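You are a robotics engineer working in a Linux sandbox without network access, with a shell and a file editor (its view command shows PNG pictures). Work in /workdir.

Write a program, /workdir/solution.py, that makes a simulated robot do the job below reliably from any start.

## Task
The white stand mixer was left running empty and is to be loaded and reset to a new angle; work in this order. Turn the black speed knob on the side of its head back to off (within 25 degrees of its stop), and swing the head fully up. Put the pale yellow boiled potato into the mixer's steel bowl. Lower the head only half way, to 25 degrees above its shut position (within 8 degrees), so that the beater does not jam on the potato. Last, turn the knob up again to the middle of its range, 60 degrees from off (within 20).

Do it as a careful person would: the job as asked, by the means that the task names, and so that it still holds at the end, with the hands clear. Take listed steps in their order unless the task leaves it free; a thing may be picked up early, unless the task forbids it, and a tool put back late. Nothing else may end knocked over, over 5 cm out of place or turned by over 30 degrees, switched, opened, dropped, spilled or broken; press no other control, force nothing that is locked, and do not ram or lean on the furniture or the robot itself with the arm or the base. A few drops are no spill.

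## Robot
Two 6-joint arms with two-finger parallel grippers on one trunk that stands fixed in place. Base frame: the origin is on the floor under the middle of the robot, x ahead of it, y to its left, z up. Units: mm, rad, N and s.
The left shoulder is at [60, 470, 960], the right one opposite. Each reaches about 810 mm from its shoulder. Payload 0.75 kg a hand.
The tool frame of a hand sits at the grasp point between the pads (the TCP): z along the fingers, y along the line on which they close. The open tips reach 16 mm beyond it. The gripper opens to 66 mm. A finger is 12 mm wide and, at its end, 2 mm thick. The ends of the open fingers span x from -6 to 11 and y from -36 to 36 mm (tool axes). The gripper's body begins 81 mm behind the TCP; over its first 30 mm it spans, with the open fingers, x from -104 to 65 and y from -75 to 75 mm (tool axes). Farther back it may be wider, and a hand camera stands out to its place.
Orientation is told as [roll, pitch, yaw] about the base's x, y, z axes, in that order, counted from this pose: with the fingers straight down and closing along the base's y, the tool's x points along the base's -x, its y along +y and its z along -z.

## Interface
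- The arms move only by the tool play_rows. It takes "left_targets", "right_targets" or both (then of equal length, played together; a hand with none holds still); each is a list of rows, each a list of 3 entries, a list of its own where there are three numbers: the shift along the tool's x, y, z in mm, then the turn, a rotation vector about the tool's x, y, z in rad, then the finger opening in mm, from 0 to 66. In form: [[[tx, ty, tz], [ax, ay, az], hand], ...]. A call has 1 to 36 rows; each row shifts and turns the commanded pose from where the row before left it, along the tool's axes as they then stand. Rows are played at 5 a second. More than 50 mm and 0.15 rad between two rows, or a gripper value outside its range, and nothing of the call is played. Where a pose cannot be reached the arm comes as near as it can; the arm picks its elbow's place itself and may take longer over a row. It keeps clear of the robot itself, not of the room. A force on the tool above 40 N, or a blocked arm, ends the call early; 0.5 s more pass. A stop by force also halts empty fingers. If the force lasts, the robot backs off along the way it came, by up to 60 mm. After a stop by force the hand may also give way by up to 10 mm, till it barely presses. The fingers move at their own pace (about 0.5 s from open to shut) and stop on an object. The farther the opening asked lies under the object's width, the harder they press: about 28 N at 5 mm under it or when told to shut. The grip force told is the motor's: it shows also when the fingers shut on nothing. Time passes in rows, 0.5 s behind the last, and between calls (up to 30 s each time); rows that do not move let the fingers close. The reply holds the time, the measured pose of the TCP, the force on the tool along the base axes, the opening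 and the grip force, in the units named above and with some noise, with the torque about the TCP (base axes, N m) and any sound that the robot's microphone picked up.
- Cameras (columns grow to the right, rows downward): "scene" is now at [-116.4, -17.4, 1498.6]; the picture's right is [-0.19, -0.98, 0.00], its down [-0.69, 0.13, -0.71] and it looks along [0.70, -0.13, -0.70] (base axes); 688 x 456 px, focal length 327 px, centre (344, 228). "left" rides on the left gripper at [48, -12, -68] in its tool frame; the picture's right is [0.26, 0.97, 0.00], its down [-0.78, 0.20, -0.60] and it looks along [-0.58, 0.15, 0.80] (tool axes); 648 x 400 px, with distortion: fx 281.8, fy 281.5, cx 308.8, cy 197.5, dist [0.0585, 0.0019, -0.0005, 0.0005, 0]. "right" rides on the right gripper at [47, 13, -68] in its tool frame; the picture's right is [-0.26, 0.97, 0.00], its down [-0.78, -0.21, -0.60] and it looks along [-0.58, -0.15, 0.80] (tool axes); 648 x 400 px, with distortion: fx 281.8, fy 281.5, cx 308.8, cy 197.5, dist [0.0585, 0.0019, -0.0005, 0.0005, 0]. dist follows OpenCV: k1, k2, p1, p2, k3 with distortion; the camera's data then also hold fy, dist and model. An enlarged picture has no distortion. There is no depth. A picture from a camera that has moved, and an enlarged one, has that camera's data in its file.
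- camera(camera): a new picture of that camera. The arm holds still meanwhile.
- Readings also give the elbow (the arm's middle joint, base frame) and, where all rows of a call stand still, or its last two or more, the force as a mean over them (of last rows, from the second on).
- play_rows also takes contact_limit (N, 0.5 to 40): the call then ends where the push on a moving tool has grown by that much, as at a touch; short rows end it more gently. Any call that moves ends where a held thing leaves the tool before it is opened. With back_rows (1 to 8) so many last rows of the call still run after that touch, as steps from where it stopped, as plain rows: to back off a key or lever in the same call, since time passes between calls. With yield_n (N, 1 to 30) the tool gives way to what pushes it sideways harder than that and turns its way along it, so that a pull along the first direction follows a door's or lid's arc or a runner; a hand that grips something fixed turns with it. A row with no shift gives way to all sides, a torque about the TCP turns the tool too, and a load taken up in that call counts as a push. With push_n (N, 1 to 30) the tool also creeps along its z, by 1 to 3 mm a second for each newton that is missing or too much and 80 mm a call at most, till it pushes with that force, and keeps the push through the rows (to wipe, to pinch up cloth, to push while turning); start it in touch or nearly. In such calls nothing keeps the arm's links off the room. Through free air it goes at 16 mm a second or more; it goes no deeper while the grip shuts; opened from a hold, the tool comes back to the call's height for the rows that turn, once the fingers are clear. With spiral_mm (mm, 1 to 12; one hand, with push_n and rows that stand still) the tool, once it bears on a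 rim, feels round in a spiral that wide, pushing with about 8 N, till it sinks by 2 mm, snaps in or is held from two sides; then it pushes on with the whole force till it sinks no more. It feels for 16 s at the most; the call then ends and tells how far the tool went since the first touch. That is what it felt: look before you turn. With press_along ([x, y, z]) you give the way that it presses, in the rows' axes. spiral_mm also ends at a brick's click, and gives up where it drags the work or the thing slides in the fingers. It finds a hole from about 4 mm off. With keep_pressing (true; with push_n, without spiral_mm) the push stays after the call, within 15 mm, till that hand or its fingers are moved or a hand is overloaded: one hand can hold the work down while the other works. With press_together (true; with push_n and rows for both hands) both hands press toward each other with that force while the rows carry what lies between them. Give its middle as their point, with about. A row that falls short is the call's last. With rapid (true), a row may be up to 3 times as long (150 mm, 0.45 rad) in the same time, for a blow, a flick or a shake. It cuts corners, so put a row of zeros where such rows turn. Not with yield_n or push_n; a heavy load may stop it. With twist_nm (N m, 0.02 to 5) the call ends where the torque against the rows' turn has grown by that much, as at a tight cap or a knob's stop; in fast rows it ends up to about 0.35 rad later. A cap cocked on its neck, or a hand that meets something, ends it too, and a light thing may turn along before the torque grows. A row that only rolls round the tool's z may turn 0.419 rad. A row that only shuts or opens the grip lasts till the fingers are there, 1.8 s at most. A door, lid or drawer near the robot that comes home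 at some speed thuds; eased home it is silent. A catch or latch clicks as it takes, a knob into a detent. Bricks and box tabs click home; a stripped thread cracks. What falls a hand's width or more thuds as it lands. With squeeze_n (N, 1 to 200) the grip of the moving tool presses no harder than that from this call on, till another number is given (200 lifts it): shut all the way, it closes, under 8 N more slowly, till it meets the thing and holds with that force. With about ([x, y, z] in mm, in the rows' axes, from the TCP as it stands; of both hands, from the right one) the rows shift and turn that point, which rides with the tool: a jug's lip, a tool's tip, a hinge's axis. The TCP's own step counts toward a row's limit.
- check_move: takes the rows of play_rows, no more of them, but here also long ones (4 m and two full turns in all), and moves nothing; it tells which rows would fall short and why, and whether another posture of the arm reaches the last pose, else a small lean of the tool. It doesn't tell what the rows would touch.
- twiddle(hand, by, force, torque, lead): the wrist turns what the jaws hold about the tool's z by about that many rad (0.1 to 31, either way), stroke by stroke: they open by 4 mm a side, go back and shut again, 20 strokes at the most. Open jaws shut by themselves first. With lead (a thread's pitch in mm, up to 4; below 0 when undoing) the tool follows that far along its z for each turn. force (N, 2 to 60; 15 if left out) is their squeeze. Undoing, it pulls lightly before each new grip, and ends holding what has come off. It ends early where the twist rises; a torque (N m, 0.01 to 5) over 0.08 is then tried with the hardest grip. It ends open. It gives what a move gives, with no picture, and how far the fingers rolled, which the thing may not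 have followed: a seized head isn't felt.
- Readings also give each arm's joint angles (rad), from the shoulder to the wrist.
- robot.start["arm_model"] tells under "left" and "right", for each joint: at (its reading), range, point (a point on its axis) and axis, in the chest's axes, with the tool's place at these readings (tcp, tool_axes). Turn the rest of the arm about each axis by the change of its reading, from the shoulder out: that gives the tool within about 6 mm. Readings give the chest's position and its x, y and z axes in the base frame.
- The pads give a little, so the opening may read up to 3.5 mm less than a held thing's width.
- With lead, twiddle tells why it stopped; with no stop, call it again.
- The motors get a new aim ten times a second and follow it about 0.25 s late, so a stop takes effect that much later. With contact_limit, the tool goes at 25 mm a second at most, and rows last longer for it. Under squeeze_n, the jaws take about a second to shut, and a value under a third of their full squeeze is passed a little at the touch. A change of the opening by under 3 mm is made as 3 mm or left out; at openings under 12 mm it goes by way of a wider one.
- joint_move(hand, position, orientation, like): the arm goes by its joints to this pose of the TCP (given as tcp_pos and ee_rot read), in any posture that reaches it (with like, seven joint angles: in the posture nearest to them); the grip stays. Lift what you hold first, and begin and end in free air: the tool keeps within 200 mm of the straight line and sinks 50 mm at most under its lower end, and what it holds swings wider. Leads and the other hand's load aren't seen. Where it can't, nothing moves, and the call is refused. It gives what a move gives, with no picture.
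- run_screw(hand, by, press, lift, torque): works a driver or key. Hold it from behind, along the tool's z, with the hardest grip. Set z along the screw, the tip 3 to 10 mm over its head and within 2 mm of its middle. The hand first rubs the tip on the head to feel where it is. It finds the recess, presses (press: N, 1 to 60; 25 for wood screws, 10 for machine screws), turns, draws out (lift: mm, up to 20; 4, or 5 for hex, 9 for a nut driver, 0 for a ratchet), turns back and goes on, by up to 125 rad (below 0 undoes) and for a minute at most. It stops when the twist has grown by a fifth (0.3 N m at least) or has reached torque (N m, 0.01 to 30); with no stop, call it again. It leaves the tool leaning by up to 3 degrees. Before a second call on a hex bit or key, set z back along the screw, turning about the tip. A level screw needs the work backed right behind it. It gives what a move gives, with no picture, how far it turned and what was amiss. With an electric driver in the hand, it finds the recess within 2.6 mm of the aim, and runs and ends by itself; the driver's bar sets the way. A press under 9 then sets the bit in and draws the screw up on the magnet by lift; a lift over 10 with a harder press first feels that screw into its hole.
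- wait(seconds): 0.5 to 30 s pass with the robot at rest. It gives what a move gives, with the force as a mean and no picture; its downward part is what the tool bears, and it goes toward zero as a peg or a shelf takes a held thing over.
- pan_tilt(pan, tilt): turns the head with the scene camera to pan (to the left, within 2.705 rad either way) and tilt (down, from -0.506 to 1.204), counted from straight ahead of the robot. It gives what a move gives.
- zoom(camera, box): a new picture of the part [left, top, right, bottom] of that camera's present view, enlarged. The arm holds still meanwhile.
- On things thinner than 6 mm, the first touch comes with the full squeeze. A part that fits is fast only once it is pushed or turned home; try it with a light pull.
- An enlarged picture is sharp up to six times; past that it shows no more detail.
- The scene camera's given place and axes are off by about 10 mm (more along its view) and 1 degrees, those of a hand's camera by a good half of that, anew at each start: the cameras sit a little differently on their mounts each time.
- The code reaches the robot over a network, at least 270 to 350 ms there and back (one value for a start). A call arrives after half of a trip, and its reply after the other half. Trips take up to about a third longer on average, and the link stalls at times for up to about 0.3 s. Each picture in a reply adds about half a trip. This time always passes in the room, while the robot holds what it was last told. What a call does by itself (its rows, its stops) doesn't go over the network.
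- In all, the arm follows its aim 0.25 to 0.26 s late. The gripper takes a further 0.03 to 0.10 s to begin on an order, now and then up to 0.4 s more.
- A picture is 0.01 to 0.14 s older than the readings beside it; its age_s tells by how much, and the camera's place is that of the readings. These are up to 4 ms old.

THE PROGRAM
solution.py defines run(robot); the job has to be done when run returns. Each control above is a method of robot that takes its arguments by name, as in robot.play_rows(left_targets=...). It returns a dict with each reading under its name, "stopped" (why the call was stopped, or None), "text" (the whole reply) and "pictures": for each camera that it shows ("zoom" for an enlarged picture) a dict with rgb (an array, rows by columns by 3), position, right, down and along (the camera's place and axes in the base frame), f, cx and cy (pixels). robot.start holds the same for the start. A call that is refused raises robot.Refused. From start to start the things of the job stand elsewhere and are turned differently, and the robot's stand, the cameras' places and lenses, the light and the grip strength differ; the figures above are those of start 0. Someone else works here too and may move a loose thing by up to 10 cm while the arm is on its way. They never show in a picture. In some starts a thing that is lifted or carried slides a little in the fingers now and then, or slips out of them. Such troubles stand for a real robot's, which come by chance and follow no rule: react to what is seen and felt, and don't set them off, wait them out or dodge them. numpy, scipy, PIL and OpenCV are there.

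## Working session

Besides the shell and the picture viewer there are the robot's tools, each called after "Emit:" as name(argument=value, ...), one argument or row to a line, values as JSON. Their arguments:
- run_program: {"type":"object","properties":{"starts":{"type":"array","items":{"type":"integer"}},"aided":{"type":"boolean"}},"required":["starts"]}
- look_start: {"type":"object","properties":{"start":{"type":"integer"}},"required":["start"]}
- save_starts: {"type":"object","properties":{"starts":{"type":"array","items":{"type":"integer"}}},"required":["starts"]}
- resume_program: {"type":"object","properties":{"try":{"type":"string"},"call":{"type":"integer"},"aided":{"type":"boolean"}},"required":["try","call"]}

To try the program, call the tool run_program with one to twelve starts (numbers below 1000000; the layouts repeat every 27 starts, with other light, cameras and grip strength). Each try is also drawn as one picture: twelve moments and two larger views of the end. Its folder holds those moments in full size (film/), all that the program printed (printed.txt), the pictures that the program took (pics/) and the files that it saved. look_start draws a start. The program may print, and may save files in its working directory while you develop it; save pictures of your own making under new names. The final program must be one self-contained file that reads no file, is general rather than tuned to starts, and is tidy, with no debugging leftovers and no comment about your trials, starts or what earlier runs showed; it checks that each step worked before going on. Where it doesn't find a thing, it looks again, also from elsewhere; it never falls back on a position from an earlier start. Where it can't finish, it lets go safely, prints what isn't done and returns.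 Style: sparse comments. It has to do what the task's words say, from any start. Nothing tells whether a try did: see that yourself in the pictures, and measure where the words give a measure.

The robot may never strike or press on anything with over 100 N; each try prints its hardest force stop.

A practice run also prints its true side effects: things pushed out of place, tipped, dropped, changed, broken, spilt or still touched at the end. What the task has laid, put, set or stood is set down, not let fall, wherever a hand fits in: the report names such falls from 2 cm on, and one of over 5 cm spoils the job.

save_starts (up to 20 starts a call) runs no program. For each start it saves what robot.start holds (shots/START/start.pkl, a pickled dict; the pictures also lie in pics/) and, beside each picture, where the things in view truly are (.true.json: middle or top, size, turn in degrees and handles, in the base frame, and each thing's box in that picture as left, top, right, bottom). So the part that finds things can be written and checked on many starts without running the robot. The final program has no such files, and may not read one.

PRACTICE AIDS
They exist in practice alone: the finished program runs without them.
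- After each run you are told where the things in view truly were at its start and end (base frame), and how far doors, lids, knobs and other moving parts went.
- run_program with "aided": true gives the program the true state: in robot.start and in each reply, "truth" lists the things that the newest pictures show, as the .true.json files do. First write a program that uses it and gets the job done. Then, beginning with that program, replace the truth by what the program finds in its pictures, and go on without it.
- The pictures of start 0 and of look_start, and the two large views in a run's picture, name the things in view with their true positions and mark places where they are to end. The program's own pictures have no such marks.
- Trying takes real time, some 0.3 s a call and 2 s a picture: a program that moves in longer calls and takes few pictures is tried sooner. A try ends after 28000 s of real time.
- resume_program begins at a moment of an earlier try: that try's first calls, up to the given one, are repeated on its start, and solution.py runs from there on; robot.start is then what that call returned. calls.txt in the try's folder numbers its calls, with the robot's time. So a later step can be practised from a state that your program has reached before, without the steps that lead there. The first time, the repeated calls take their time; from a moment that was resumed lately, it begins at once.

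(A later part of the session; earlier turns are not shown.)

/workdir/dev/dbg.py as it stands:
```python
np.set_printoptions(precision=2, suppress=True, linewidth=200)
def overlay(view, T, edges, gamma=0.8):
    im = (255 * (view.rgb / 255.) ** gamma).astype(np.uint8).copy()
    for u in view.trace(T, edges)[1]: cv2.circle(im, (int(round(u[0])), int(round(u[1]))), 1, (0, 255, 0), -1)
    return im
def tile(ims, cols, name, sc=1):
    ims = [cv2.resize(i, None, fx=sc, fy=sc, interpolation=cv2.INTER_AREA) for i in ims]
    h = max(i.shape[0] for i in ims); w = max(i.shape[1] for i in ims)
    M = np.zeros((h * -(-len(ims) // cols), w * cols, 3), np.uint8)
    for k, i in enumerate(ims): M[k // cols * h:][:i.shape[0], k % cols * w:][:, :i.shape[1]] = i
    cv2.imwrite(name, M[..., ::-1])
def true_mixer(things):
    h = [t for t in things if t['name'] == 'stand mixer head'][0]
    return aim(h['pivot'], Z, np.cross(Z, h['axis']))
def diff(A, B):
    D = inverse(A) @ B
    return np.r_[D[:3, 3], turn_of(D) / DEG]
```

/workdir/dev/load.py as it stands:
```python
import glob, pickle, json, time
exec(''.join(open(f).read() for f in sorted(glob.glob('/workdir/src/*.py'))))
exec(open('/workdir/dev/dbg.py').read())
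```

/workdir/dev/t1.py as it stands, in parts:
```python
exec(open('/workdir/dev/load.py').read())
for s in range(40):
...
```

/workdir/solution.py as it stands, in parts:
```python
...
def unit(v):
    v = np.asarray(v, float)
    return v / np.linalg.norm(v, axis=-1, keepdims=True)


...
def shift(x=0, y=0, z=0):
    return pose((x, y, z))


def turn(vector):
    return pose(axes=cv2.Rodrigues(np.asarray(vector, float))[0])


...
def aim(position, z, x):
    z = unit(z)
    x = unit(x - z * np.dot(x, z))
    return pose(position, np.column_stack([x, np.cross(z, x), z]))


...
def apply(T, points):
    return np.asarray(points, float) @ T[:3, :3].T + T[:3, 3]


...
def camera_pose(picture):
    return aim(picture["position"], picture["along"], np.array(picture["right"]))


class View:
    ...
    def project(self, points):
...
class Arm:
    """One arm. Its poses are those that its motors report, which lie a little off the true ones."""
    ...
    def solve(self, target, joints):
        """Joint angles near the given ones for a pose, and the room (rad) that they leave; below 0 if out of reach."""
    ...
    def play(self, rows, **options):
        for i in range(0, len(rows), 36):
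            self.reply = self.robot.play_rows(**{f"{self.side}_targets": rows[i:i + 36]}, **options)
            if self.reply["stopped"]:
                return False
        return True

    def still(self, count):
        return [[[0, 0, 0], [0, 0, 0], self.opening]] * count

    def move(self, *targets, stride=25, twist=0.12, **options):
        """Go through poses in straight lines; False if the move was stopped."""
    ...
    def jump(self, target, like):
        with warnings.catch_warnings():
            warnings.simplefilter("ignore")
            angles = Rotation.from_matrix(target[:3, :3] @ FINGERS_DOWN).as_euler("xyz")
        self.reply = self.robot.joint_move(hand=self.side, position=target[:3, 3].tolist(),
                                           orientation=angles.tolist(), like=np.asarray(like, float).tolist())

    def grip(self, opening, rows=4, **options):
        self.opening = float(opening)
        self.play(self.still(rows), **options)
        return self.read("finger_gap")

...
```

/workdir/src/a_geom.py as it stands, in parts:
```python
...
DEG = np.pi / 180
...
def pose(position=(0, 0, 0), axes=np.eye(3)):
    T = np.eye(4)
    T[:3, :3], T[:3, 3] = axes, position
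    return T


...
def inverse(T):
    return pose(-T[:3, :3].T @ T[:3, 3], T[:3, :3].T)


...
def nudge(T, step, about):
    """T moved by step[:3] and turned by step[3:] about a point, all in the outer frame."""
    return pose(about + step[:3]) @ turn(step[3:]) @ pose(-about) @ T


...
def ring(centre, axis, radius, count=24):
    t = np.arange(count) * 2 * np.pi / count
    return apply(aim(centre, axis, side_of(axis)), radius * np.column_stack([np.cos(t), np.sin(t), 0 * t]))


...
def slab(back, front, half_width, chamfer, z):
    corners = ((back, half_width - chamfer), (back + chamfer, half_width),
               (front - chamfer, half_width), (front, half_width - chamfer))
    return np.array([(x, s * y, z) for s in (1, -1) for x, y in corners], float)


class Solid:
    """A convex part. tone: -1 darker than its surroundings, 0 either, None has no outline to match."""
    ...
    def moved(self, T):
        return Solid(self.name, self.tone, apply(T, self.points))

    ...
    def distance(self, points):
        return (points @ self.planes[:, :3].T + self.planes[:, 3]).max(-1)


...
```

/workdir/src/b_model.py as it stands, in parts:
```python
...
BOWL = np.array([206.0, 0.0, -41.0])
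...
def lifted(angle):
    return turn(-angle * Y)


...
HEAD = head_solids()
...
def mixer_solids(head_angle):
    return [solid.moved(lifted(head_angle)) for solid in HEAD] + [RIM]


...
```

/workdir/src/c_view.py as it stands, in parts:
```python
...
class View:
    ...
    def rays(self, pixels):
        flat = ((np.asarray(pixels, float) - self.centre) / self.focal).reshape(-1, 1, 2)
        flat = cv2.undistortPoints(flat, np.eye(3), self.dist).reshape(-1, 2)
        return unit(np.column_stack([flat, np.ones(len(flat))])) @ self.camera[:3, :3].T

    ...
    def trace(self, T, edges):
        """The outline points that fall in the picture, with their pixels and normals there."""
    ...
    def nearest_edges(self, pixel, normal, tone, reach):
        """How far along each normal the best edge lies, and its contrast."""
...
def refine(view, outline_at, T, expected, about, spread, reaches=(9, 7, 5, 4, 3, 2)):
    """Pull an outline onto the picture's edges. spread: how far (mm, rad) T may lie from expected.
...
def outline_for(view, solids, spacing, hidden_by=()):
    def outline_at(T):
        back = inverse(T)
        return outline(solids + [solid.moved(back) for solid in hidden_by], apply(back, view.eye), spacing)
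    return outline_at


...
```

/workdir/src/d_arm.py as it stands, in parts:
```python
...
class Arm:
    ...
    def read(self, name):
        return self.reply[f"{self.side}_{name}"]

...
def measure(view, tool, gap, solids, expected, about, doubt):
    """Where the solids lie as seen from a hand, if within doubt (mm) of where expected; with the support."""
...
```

View /workdir/runs/005_start2/log.png

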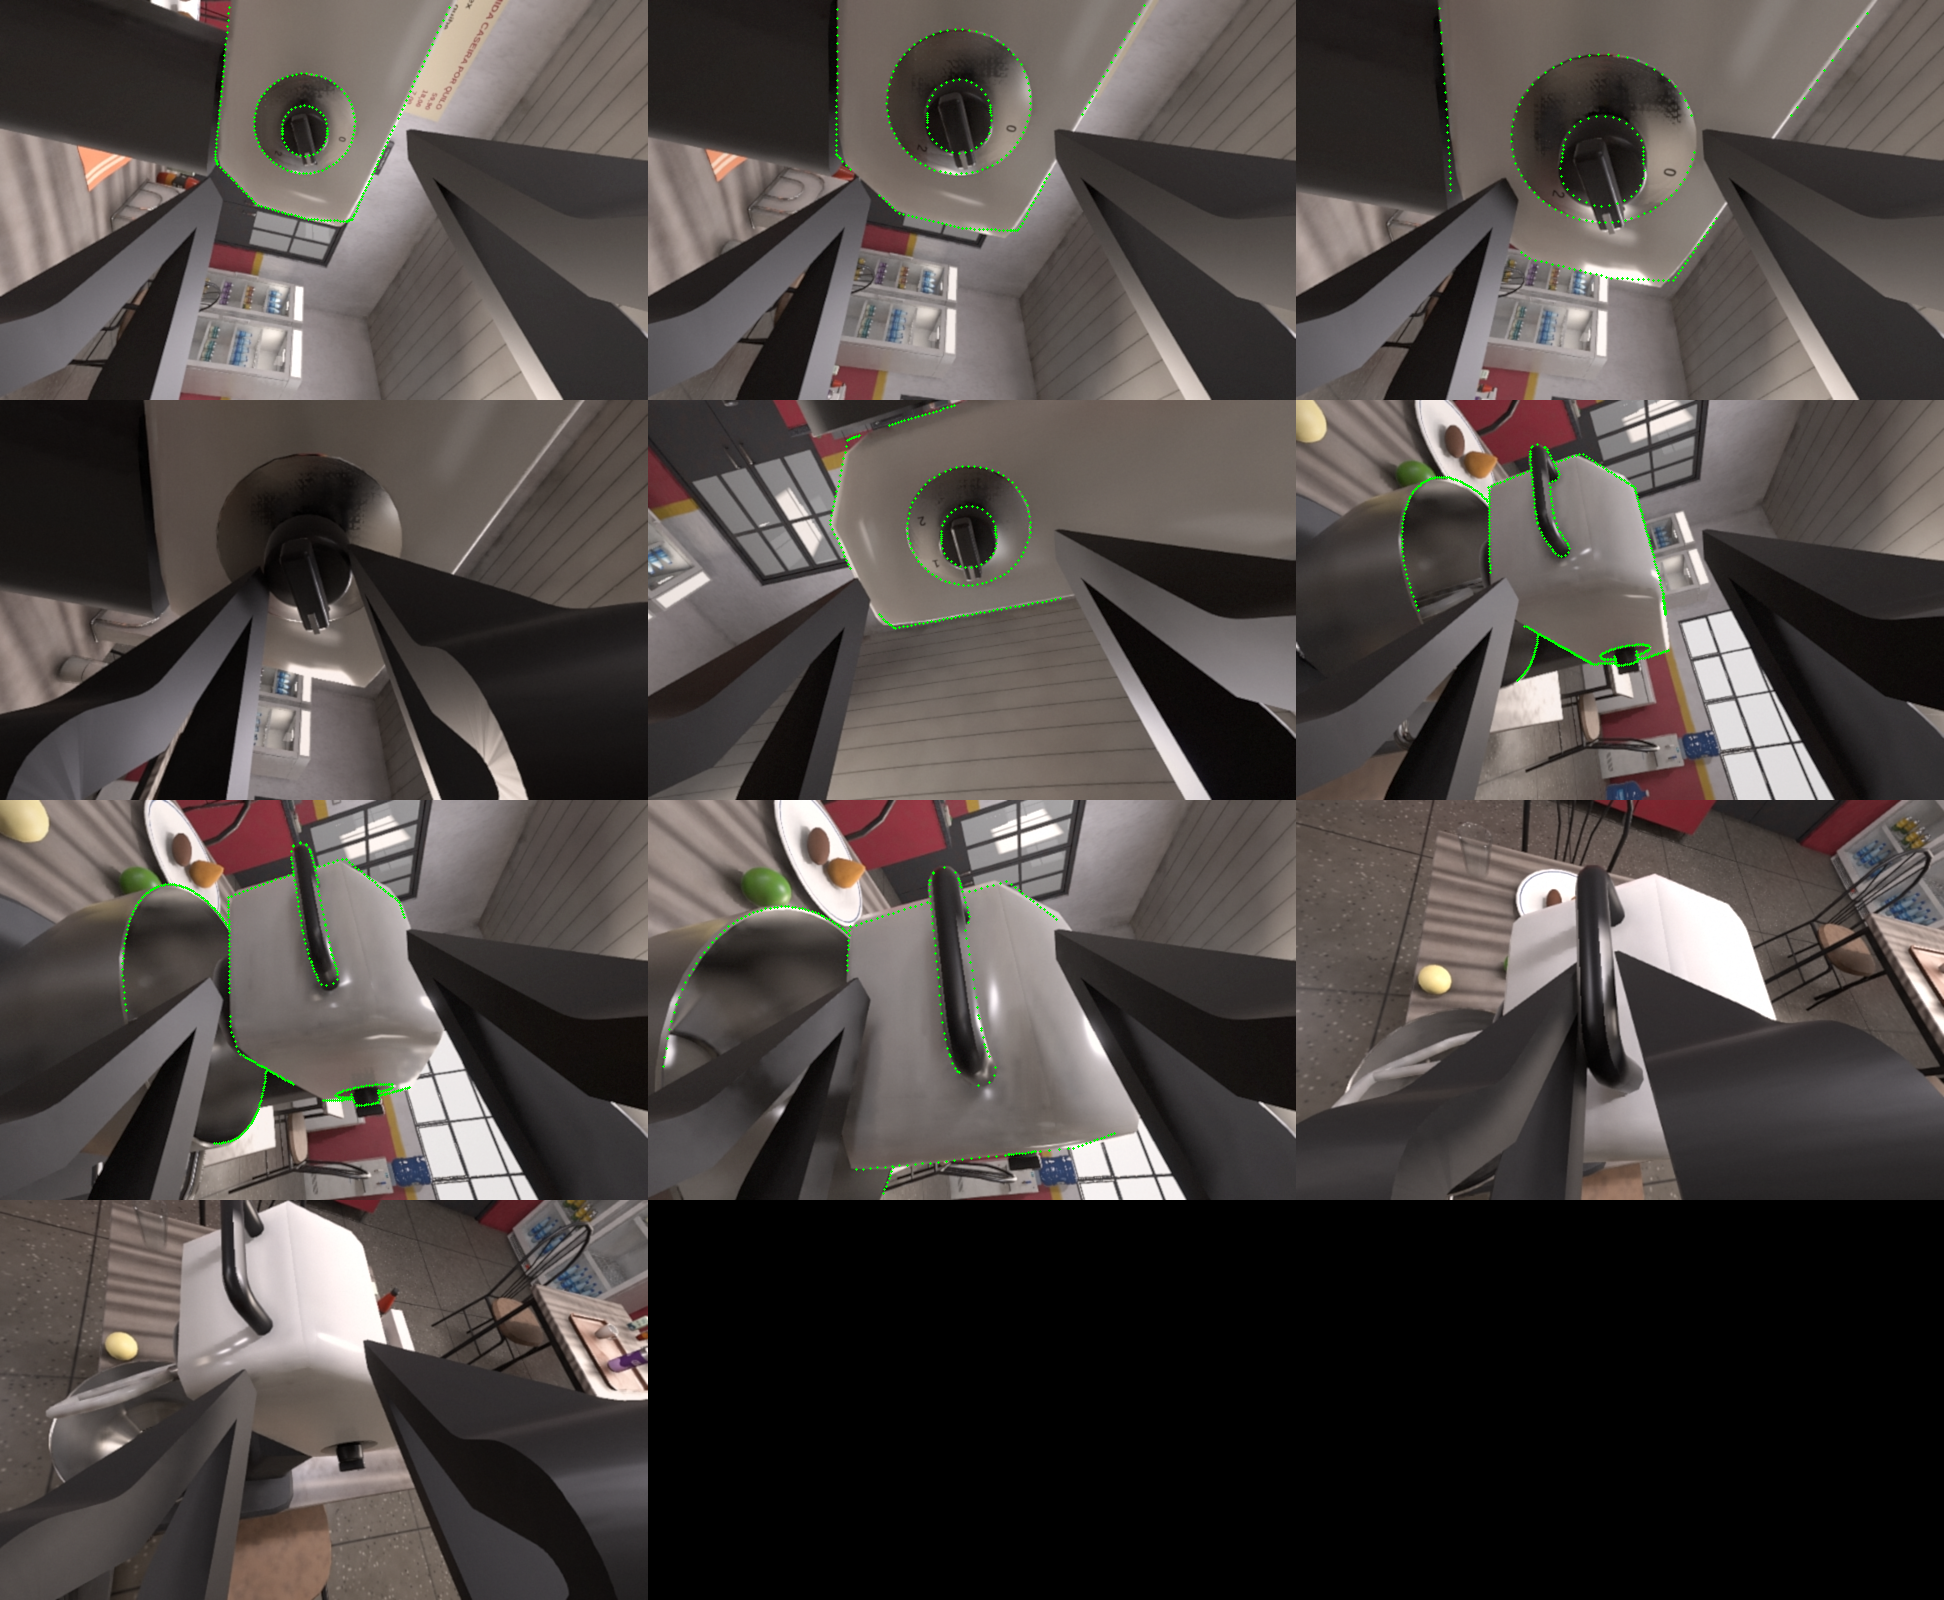

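View /workdir/tmp/a.png

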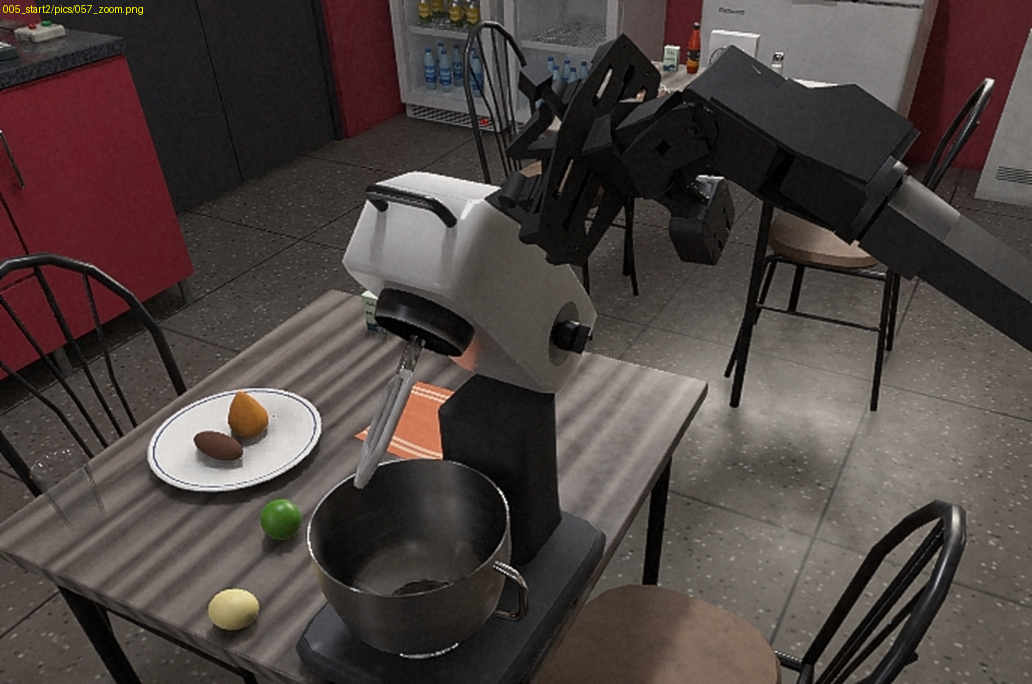

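```bash
cd /workdir; tail -3 runs/005_start2/calls.txt; cat > dev/e4.py <<'EOF'
def run(robot):
    A = Arm(robot, 'left'); log = []
    r = robot.pan_tilt(pan=0.6, tilt=0.5)
    sc = View(robot.camera(camera='scene')['pictures']['scene']); eye = sc.eye
    p = np.array([400, 380, 1150.]); w = unit(p - eye); side = unit(np.cross(w, Z)); up = np.cross(side, w)
    for name, z, x in (('fromX', -up, -w), ('fromY', -up, side), ('from-X', -up, w)):
        T = aim(p, z, x) @ shift(z=80)
        q, room = A.solve(T, A.joints); print(name, q, room)
        try: A.jump(T, q)
        except robot.Refused as e: print(e); continue
        A.grip(48)
        u, v = sc.project(apply(A.tool, (0, 0, -95)))
        r = robot.zoom(camera='scene', box=[int(u - 110), int(v - 73), int(u + 110), int(v + 73)])
        log.append((name, A.tool, r['pictures']['zoom'], A.joints))
    pickle.dump(log, open('log.pkl', 'wb'))
EOF
(cat src/*.py dev/dbg.py; echo "import pickle"; cat dev/e4.py) > solution.py
```

```text
43 70.6 s play_rows
44 71.0 s camera
45 71.5 s zoom
```

Emit:
run_program(
  starts=[0],
)

```text
start 0: the program ran to its end; ended at 17 s after 11 calls; force stops 0; side effects: none; picture: runs/006_start0/film.png
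truly, at the start (base frame, mm): stand mixer speed dial middle [574.0, -196.0, 1048.0], turned to 60.0 degrees (shut 0.0, open 120.0); stand mixer head middle [574.0, -92.0, 1046.0], turned to -0.0 degrees (shut 0.0, open 50.0); boiled potato middle [687.0, 229.0, 781.0], turned -178.0 degrees; mixer bowl middle [503.0, -48.0, 876.0], turned -135.0 degrees
truly, at the end (base frame, mm): stand mixer speed dial middle [574.0, -196.0, 1048.0], turned to 60.0 degrees (shut 0.0, open 120.0); stand mixer head middle [574.0, -92.0, 1046.0], turned to -0.0 degrees (shut 0.0, open 50.0); boiled potato middle [687.0, 229.0, 781.0], turned -178.0 degrees; mixer bowl middle [503.0, -48.0, 876.0], turned -135.0 degrees
truly, parts that move: stand mixer speed dial turns from 0 (shut) to 120 (open) degrees: 60 at the start, 60 to 60 on the way, 60 at the end; stand mixer head turns from 0 (shut) to 50 (open) degrees: -0 at the start, -0 to -0 on the way, -0 at the end
fromX [0.14 0.13 0.   1.43 0.38 1.99 0.78] 0.20642966717496258
fromY [0.14 0.13 0.   1.44 0.38 1.99 2.35] 0.20888965633098167
from-X [0.14 0.13 0.   1.43 0.38 1.99 3.05] -1.0
```

```bash
cd /workdir; python3 - <<'EOF'
exec(open('/workdir/dev/load.py').read())
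log=pickle.load(open('runs/006_start0/log.pkl','rb')); ims=[]
# resample each view onto the tool plane that faces the camera, 3 px per mm
for name,T,p,q in log:
    v=View(p); g=np.mgrid[-230:40:1/3,-130:130:1/3]
    P=np.stack([g[1]*0,g[1],g[0]],-1) if 'X' in name else np.stack([g[1],g[1]*0,g[0]],-1)
    u=v.project(apply(T,P)).astype(np.float32); im=cv2.remap((255*(v.rgb/255.)**0.5).astype(np.uint8),u[...,0],u[...,1],cv2.INTER_CUBIC)
    for z in range(-220,40,20): cv2.line(im,(0,(z+230)*3),(12,(z+230)*3),(0,255,0)); cv2.putText(im,str(z),(14,(z+230)*3+4),0,0.4,(0,255,0))
    for x in range(-120,130,20): cv2.line(im,((x+130)*3,0),((x+130)*3,12),(0,255,0)); cv2.putText(im,str(x),((x+130)*3-10,24),0,0.4,(0,255,0))
    for z in range(-220,40,20):
        for x in range(-120,130,20): cv2.circle(im,((x+130)*3,(z+230)*3),1,(0,255,0),-1)
    ims.append(im); print(name,apply(inverse(T),v.eye))
tile(ims,3,'tmp/a.png',0.85)
EOF
```

```text
fromX [720.82   2.91 -78.32]
fromY [ -0.03 720.62 -78.8 ]
from-X [-720.62   -7.24  -78.45]
```

View /workdir/tmp/a.png

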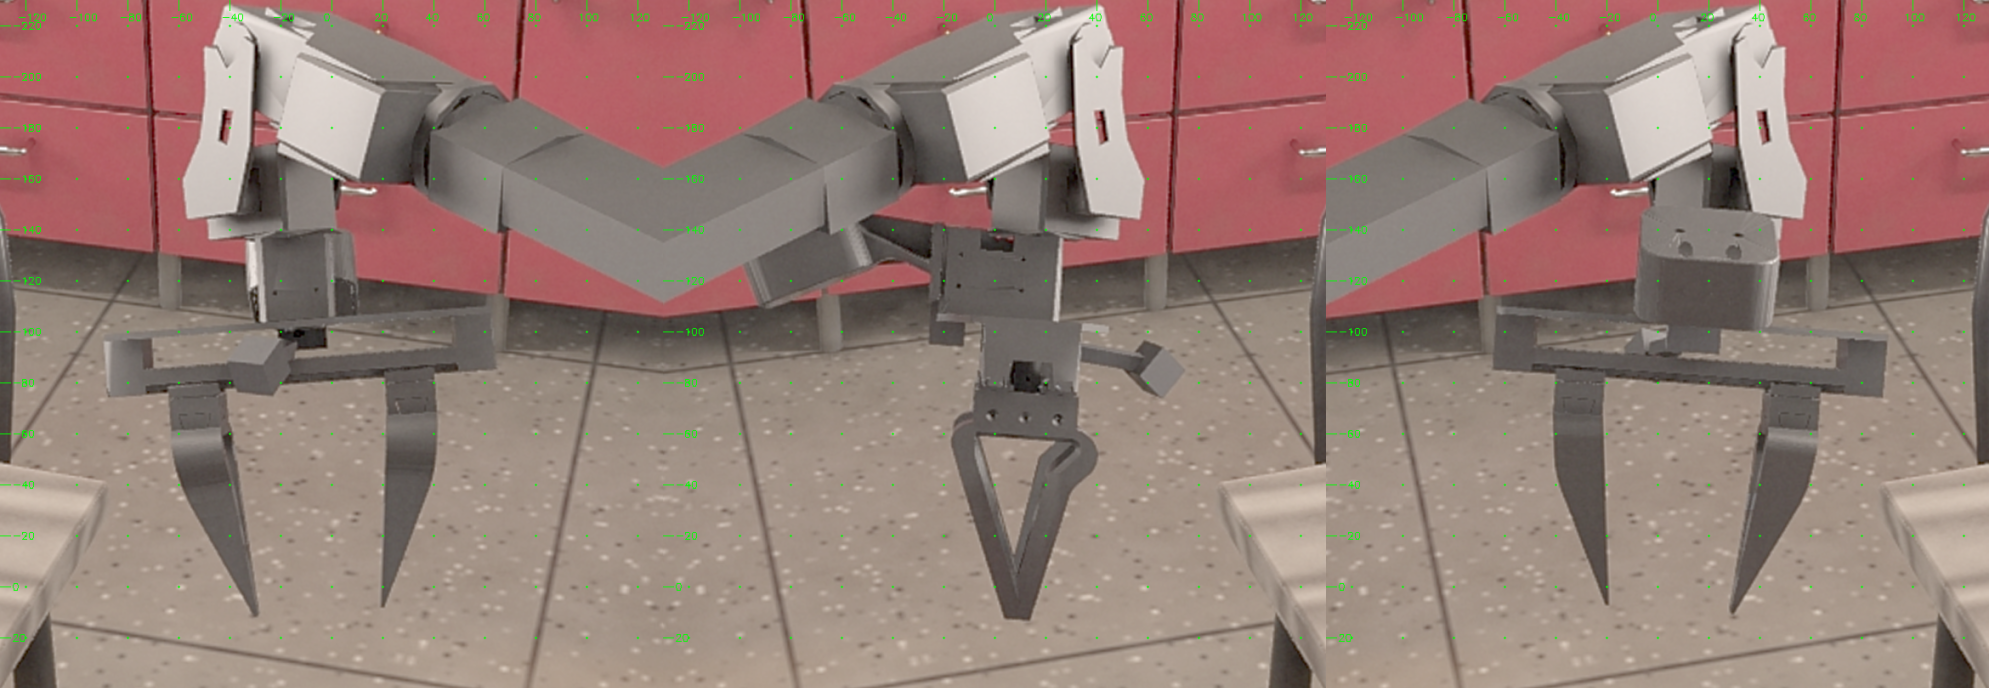

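```bash
cd /workdir; cat > dev/e5.py <<'EOF'
import pickle
def run(robot):
    now = robot.start; robot.start = pickle.load(open('/workdir/shots/2/start.pkl', 'rb'))
    R = Arm(robot, 'right'); L = Arm(robot, 'left'); R.reply = L.reply = now
    M = aim((626, -216, 992), Z, np.array([-1., 1, 0])); log = []
    R.grip(66)
    def shot(A, eye, at, roll):
        T = M @ aim(eye, np.subtract(at, eye), roll) @ turn(0.45 * Y) @ shift(-48, 0, 68)
        q, room = A.solve(T, np.array([0.8, 0.2, 0, 1.8, 0, 0, 0])); print(q, room)
        try: A.jump(T, q)
        except robot.Refused as e: print(e); return
        A.play(A.still(2))
        p = robot.zoom(camera=A.side, box=[90, 0, 530, 270])['pictures']['zoom']
        log.append((A.side, p, camera_pose(p) @ inverse(A.stated_mount) @ A.mount))
    R.move(R.tool @ shift(z=-60))
    shot(R, (220, 400, 60), (200, 0, 40), -Z)
    shot(R, (220, 360, -40), (200, 0, -100), -Z)
    shot(R, (230, 230, 130), (200, 0, -100), -Z)
    R.jump(R.home, R.home_joints)
    log.append(('scene', robot.zoom(camera='scene', box=[215, 100, 425, 320])['pictures']['zoom'], None))
    shot(L, (560, -30, 60), (200, 0, 20), -Z)
    shot(L, (450, -30, 120), (200, 0, -100), -Z)
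    pickle.dump(log, open('log.pkl', 'wb'))
EOF
cat src/*.py dev/dbg.py dev/e5.py > solution.py
```

```text
(no output)
```

Emit:
resume_program(
  try="005_start2",
  call=43,
)

```text
start 2: the program ran to its end; ended at 100 s after 19 calls; force stops 0; side effects: none; picture: runs/007_start2/film.png
truly, at the start (base frame, mm): stand mixer speed dial middle [539.0, -232.0, 1048.0], turned to 60.0 degrees (shut 0.0, open 120.0); stand mixer head middle [538.0, -128.0, 1046.0], turned to -0.0 degrees (shut 0.0, open 50.0); boiled potato middle [580.0, 141.0, 781.0], turned -20.0 degrees; mixer bowl middle [468.0, -84.0, 876.0], turned -135.0 degrees
truly, at the end (base frame, mm): stand mixer speed dial middle [581.0, -274.0, 1066.0], turned to 0.0 degrees (shut 0.0, open 120.0); stand mixer head middle [598.0, -187.0, 1122.0], turned to 50.0 degrees (shut 0.0, open 50.0); boiled potato middle [580.0, 141.0, 781.0], turned -20.0 degrees; mixer bowl middle [469.0, -82.0, 876.0], turned -135.0 degrees; stand mixer beater middle [479.0, -66.0, 1084.0], turned to 10210.7 degrees (shut 0.0, open 180.0); stand mixer middle [531.0, -119.0, 872.0], turned -136.0 degrees; green lime middle [714.0, 78.0, 786.0], turned 135.0 degrees
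truly, parts that move: stand mixer speed dial turns from 0 (shut) to 120 (open) degrees: 60 at the start, -0 to 60.1 on the way, 0 at the end; stand mixer head turns from 0 (shut) to 50 (open) degrees: -0 at the start, -0 to 50 on the way, 50 at the end; stand mixer beater turns from 0 (shut) to 180 (open) degrees: 4068.6 at the start, 4068.6 to 10210.7 on the way, 10210.7 at the end
[ 0.83 -0.96  0.    2.61 -0.21  0.43  0.23] 0.4326284356556982
[ 0.81 -0.52  0.    2.75  1.01 -0.08 -0.96] 0.07600281786867721
[ 0.81 -0.03  0.    1.6  -0.06  1.24  0.17] 0.9605787757631743
[ 0.98 -0.32  0.    2.23 -0.41  0.24  0.46] 0.24157416750687363
[ 0.91  0.25  0.    1.27 -0.    1.22  0.01] 0.9491193852719084
```

```bash
cd /workdir; cat > dev/t2.py <<'EOF'
exec(open('/workdir/dev/load.py').read())
log=pickle.load(open('runs/007_start2/log.pkl','rb')); ims=[]; out=[]
M = aim((626, -216, 992), Z, np.array([-1., 1, 0]))
PROF=[(99,-41),(98,-70),(95,-100),(88,-130),(75,-158),(55,-178),(50,-192)]
S=mixer_solids(50*DEG)
extra=[Solid('b',0,*[ring((206,0,z),Z,r,48) for r,z in PROF]), Solid('hub',0,ring((206,0,0),Z,45),ring((206,0,-25),Z,45)).moved(lifted(50*DEG))]
for side,p,cam in log:
    v=View(p,cam); T,sup=measure(v,np.eye(4),66,S,M,BOWL+60*Z,45); print(side,sup,diff(M,T)); out.append((p,inverse(T)@v.camera))
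    im=overlay(v,T,outline_for(v,S+extra,5)(T),0.6)
    for z in range(-180,-20,20):
        u=v.project(apply(T@lifted(50*DEG),(206,0,z))); cv2.circle(im,(int(u[0]),int(u[1])),2,(255,0,0),-1)
    ims.append(im)
pickle.dump(out,open('tmp/up.pkl','wb'))
tile(ims,3,'tmp/a.png')
EOF
python3 dev/t2.py
```

```text
right 0.6624087591240876 [ -7.33   3.24 -23.33   1.15  -2.21  -1.15]
right 0.6763485477178424 [  2.39  26.84 -14.03  -0.12  -2.37  -0.7 ]
right 0.648 [  0.5   17.7  -15.76   1.94  -2.12  -4.45]
scene 0.8155197657393851 [-20.69 -22.7    3.15   0.39   1.16   0.08]
left 0.8504672897196262 [  2.52 -29.28 -28.     2.04  -2.37   1.81]
left 0.8653846153846154 [  4.02  -8.05 -22.18   2.36  -2.61   0.2 ]
```

View /workdir/tmp/a.png

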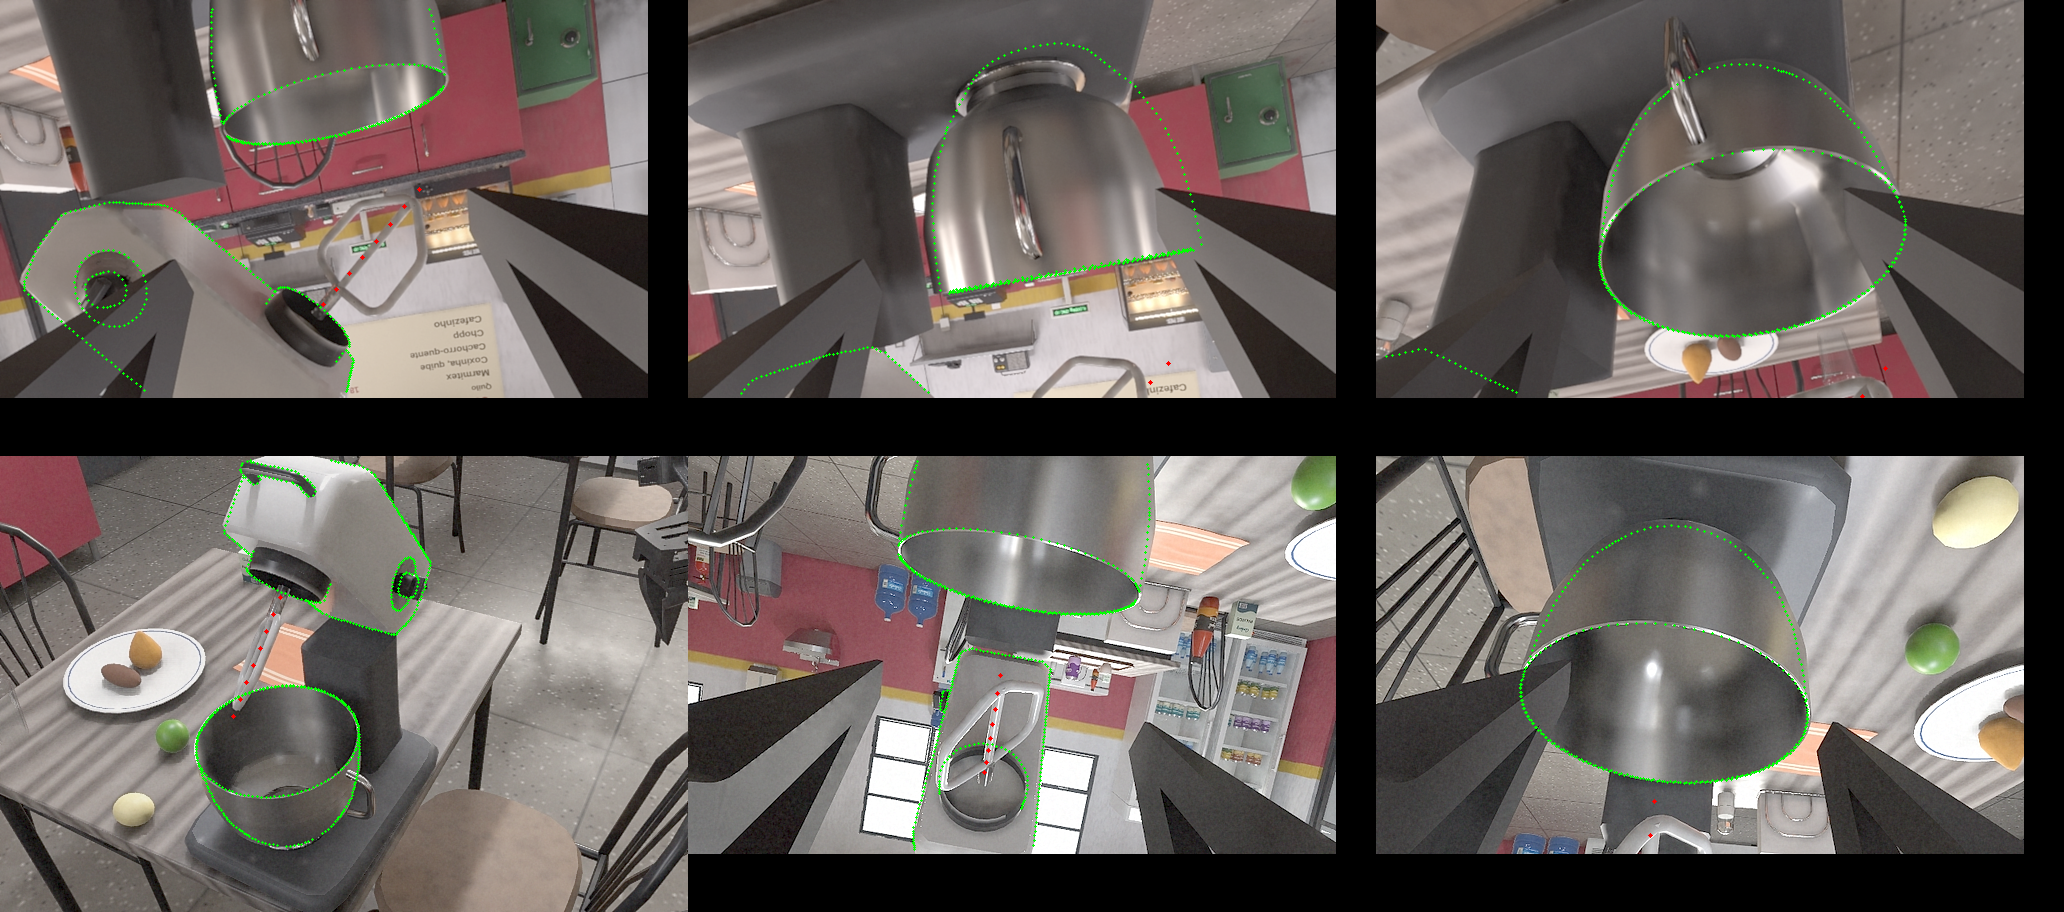

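```bash
cd /workdir; cat > dev/t3.py <<'EOF'
exec(open('/workdir/dev/load.py').read())
P,C=pickle.load(open('tmp/ba2.pkl','rb'))
def onz(v,uv,z):
    r=v.rays(uv); return v.eye+r*((z-v.eye[2])/r[:,2])[:,None]
v=View(C[3])
print(onz(v,[(322,383),(352,381),(121,265),(125,240),(565,130),(552,105),(455,174),(516,116)],-192))
print(onz(v,[(318,420),(358,418),(108,290),(580,150)],-232))
U=pickle.load(open('tmp/up.pkl','rb'))
v=View(*U[3]); print(onz(v,[(303,191),(369,209),(370,183),(327,167)],-8))
v=View(*U[0]); r=v.rays([(350,213),(370,203),(408,199),(424,217),(424,262),(385,307),(368,310),(322,272),(320,245)]); X0=v.eye+r*((0-v.eye[1])/r[:,1])[:,None]; print(apply(lifted(-50*DEG),X0))
EOF
python3 dev/t3.py
```

```text
[[ 295.94   94.21 -192.  ]
 [ 283.07  110.08 -192.  ]
 [ 296.08  -93.6  -192.  ]
 [ 276.22 -108.67 -192.  ]
 [ -17.06  105.03 -192.  ]
 [ -37.71   80.68 -192.  ]
 [  76.73   58.43 -192.  ]
 [  -8.96   62.85 -192.  ]]
[[ 301.23   91.81 -232.  ]
 [ 284.02  113.99 -232.  ]
 [ 298.97 -114.07 -232.  ]
 [ -41.66  109.4  -232.  ]]
[[ 71.86 -48.54  -8.  ]
 [ 66.67  51.1   -8.  ]
 [ 14.72  23.22  -8.  ]
 [  7.79 -50.63  -8.  ]]
[[ 170.56    0.   -124.73]
 [ 179.27    0.   -143.28]
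 [ 203.96    0.   -167.36]
 [ 225.65    0.   -164.01]
 [ 252.56    0.   -132.87]
 [ 252.69    0.    -77.08]
 [ 242.25    0.    -64.33]
 [ 184.81    0.    -64.56]
 [ 167.14    0.    -83.61]]
```

```bash
cd /workdir; cat > dev/ba4.py <<'EOF'
exec(open('/workdir/dev/load.py').read())
_,C=pickle.load(open('tmp/ba2.pkl','rb')); U=pickle.load(open('tmp/up.pkl','rb'))
V=[(View(C[i]),0) for i in (0,3,4,6,7,8,10,11)]+[(View(*u),50*DEG) for u in U]
P0=dict(r0=100,r1=99,r2=97,r3=92,r4=80,r5=62,z5=-178,rf=52,b0=-40,b1=300,bw=113,bc=16,bz=-205,t0=-36,t1=294,tw=108,c0=-10,c1=73,cw=55,cc=8,d0=-10,d1=73,dw=55,hr=45,hz=-25,rim=99.5,rz=-41)
keys=list(P0)
def parts(x,a):
    g=type('o',(),dict(zip(keys,x)))
    prof=[(g.r0,-42),(g.r1,-70),(g.r2,-100),(g.r3,-130),(g.r4,-158),(g.r5,g.z5)]
    return [np.vstack([ring((206,0,z),Z,r,40) for r,z in prof]),np.vstack([slab(g.b0,g.b1,g.bw,g.bc,-232),slab(g.b0,g.b1,g.bw,g.bc,g.bz),slab(g.t0,g.t1,g.tw,g.bc,-192)]),
      np.vstack([slab(g.c0,g.c1,g.cw,g.cc,-192),slab(g.d0,g.d1,g.dw,g.cc,-8)]),apply(lifted(a),np.vstack([ring((206,0,0),Z,g.hr),ring((206,0,g.hz),Z,g.hr)])),np.vstack([ring((206,0,g.rz+.5),Z,g.rim,64),ring((206,0,g.rz-.5),Z,g.rim,64)])]
names=['bowl','base','column','hub','rim']
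def solids(x,a): return [Solid(n,0,p) for n,p in zip(names,parts(x,a))]
x=np.array([P0[k] for k in keys],float); x0=x.copy(); Ts=[np.eye(4) for _ in V]
Ts[9]=inverse(V[9][0].camera@inverse(pose()))@V[9][0].camera
for L in (12,10,8,8,6,6,5,4,4,3,3):
    H=np.eye(len(x))/8**2; b=(x-x0)/8**2; sups=[]
    for i,(v,a) in enumerate(V):
        mine=solids(x,a); S=mine+[s.moved(lifted(a)) for s in HEAD]
        if i==9 and L==12: Ts[i],_=measure(v,np.eye(4),66,S,Ts[i],BOWL,30)
        Ts[i],sup=refine(v,outline_for(v,S,4),Ts[i],Ts[i],BOWL,(20,.06),(L,L,max(L-2,2))); sups.append(round(sup,2)); T=Ts[i]
        E,u,n=v.trace(T,outline_for(v,S,4)(T)); d,c=v.nearest_edges(u,n,E[:,9],L)
        w=0.1*np.minimum(c/0.02,1)**2/(1+(d/(0.4*L))**2)
        # support-function derivative of each outline point
        def supp(xx):
            return np.array([(E[:,6:9]@p.T).max(1) for p in parts(xx,a)])
        s0=supp(x); dist=np.array([np.abs(s.distance(E[:,:3])) for s in mine])+np.abs(s0-(E[:,:3]*E[:,6:9]).sum(1)); own=dist.argmin(0); on=dist.min(0)<0.05; r=np.arange(len(E))
        px=((v.project(apply(T,E[:,:3]+0.1*E[:,6:9]))-u)*n).sum(1)/0.1
        J=np.column_stack([((supp(x+0.3*e)-supp(x-0.3*e))[own,r]/0.6)*on*px for e in np.eye(len(x))])
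        K=np.column_stack([((v.project(apply(nudge(T,1e-4*e,BOWL),E[:,:3]))-u)*n).sum(1)/1e-4 for e in np.eye(6)])
        KK=np.linalg.inv(K.T@(w[:,None]*K)+np.diag(1/np.repeat([20,.06],3)**2)); JK=J.T@(w[:,None]*K)
        H+=J.T@(w[:,None]*J)-JK@KK@JK.T; b+=-J.T@(w*d)+JK@KK@(K.T@(w*d))
    x=x-np.linalg.solve(H,b)
print(sups); print({k:round(float(t),1) for k,t in zip(keys,x)})
tile([overlay(V[i][0],Ts[i],outline_for(V[i][0],solids(x,V[i][1])+[s.moved(lifted(V[i][1])) for s in HEAD],5)(Ts[i]),0.6) for i in (1,4,6,8,9,10,11,12,13)],3,'tmp/a.png',0.9)
EOF
python3 dev/ba4.py
```

```text
[0.82, 0.8, 0.77, 0.74, 0.7, 0.72, 0.7, 0.6, 0.72, 0.59, 0.67, 0.86, 0.87, 0.78]
{'r0': 100.7, 'r1': 99.0, 'r2': 99.2, 'r3': 91.5, 'r4': 79.9, 'r5': 60.9, 'z5': -185.9, 'rf': 52.0, 'b0': -30.1, 'b1': 305.5, 'bw': 120.7, 'bc': 18.8, 'bz': -205.8, 't0': -20.6, 't1': 285.3, 'tw': 118.3, 'c0': -6.0, 'c1': 88.7, 'cw': 62.9, 'cc': 9.9, 'd0': -21.9, 'd1': 77.3, 'dw': 52.3, 'hr': 43.7, 'hz': -25.4, 'rim': 98.4, 'rz': -41.6}
```

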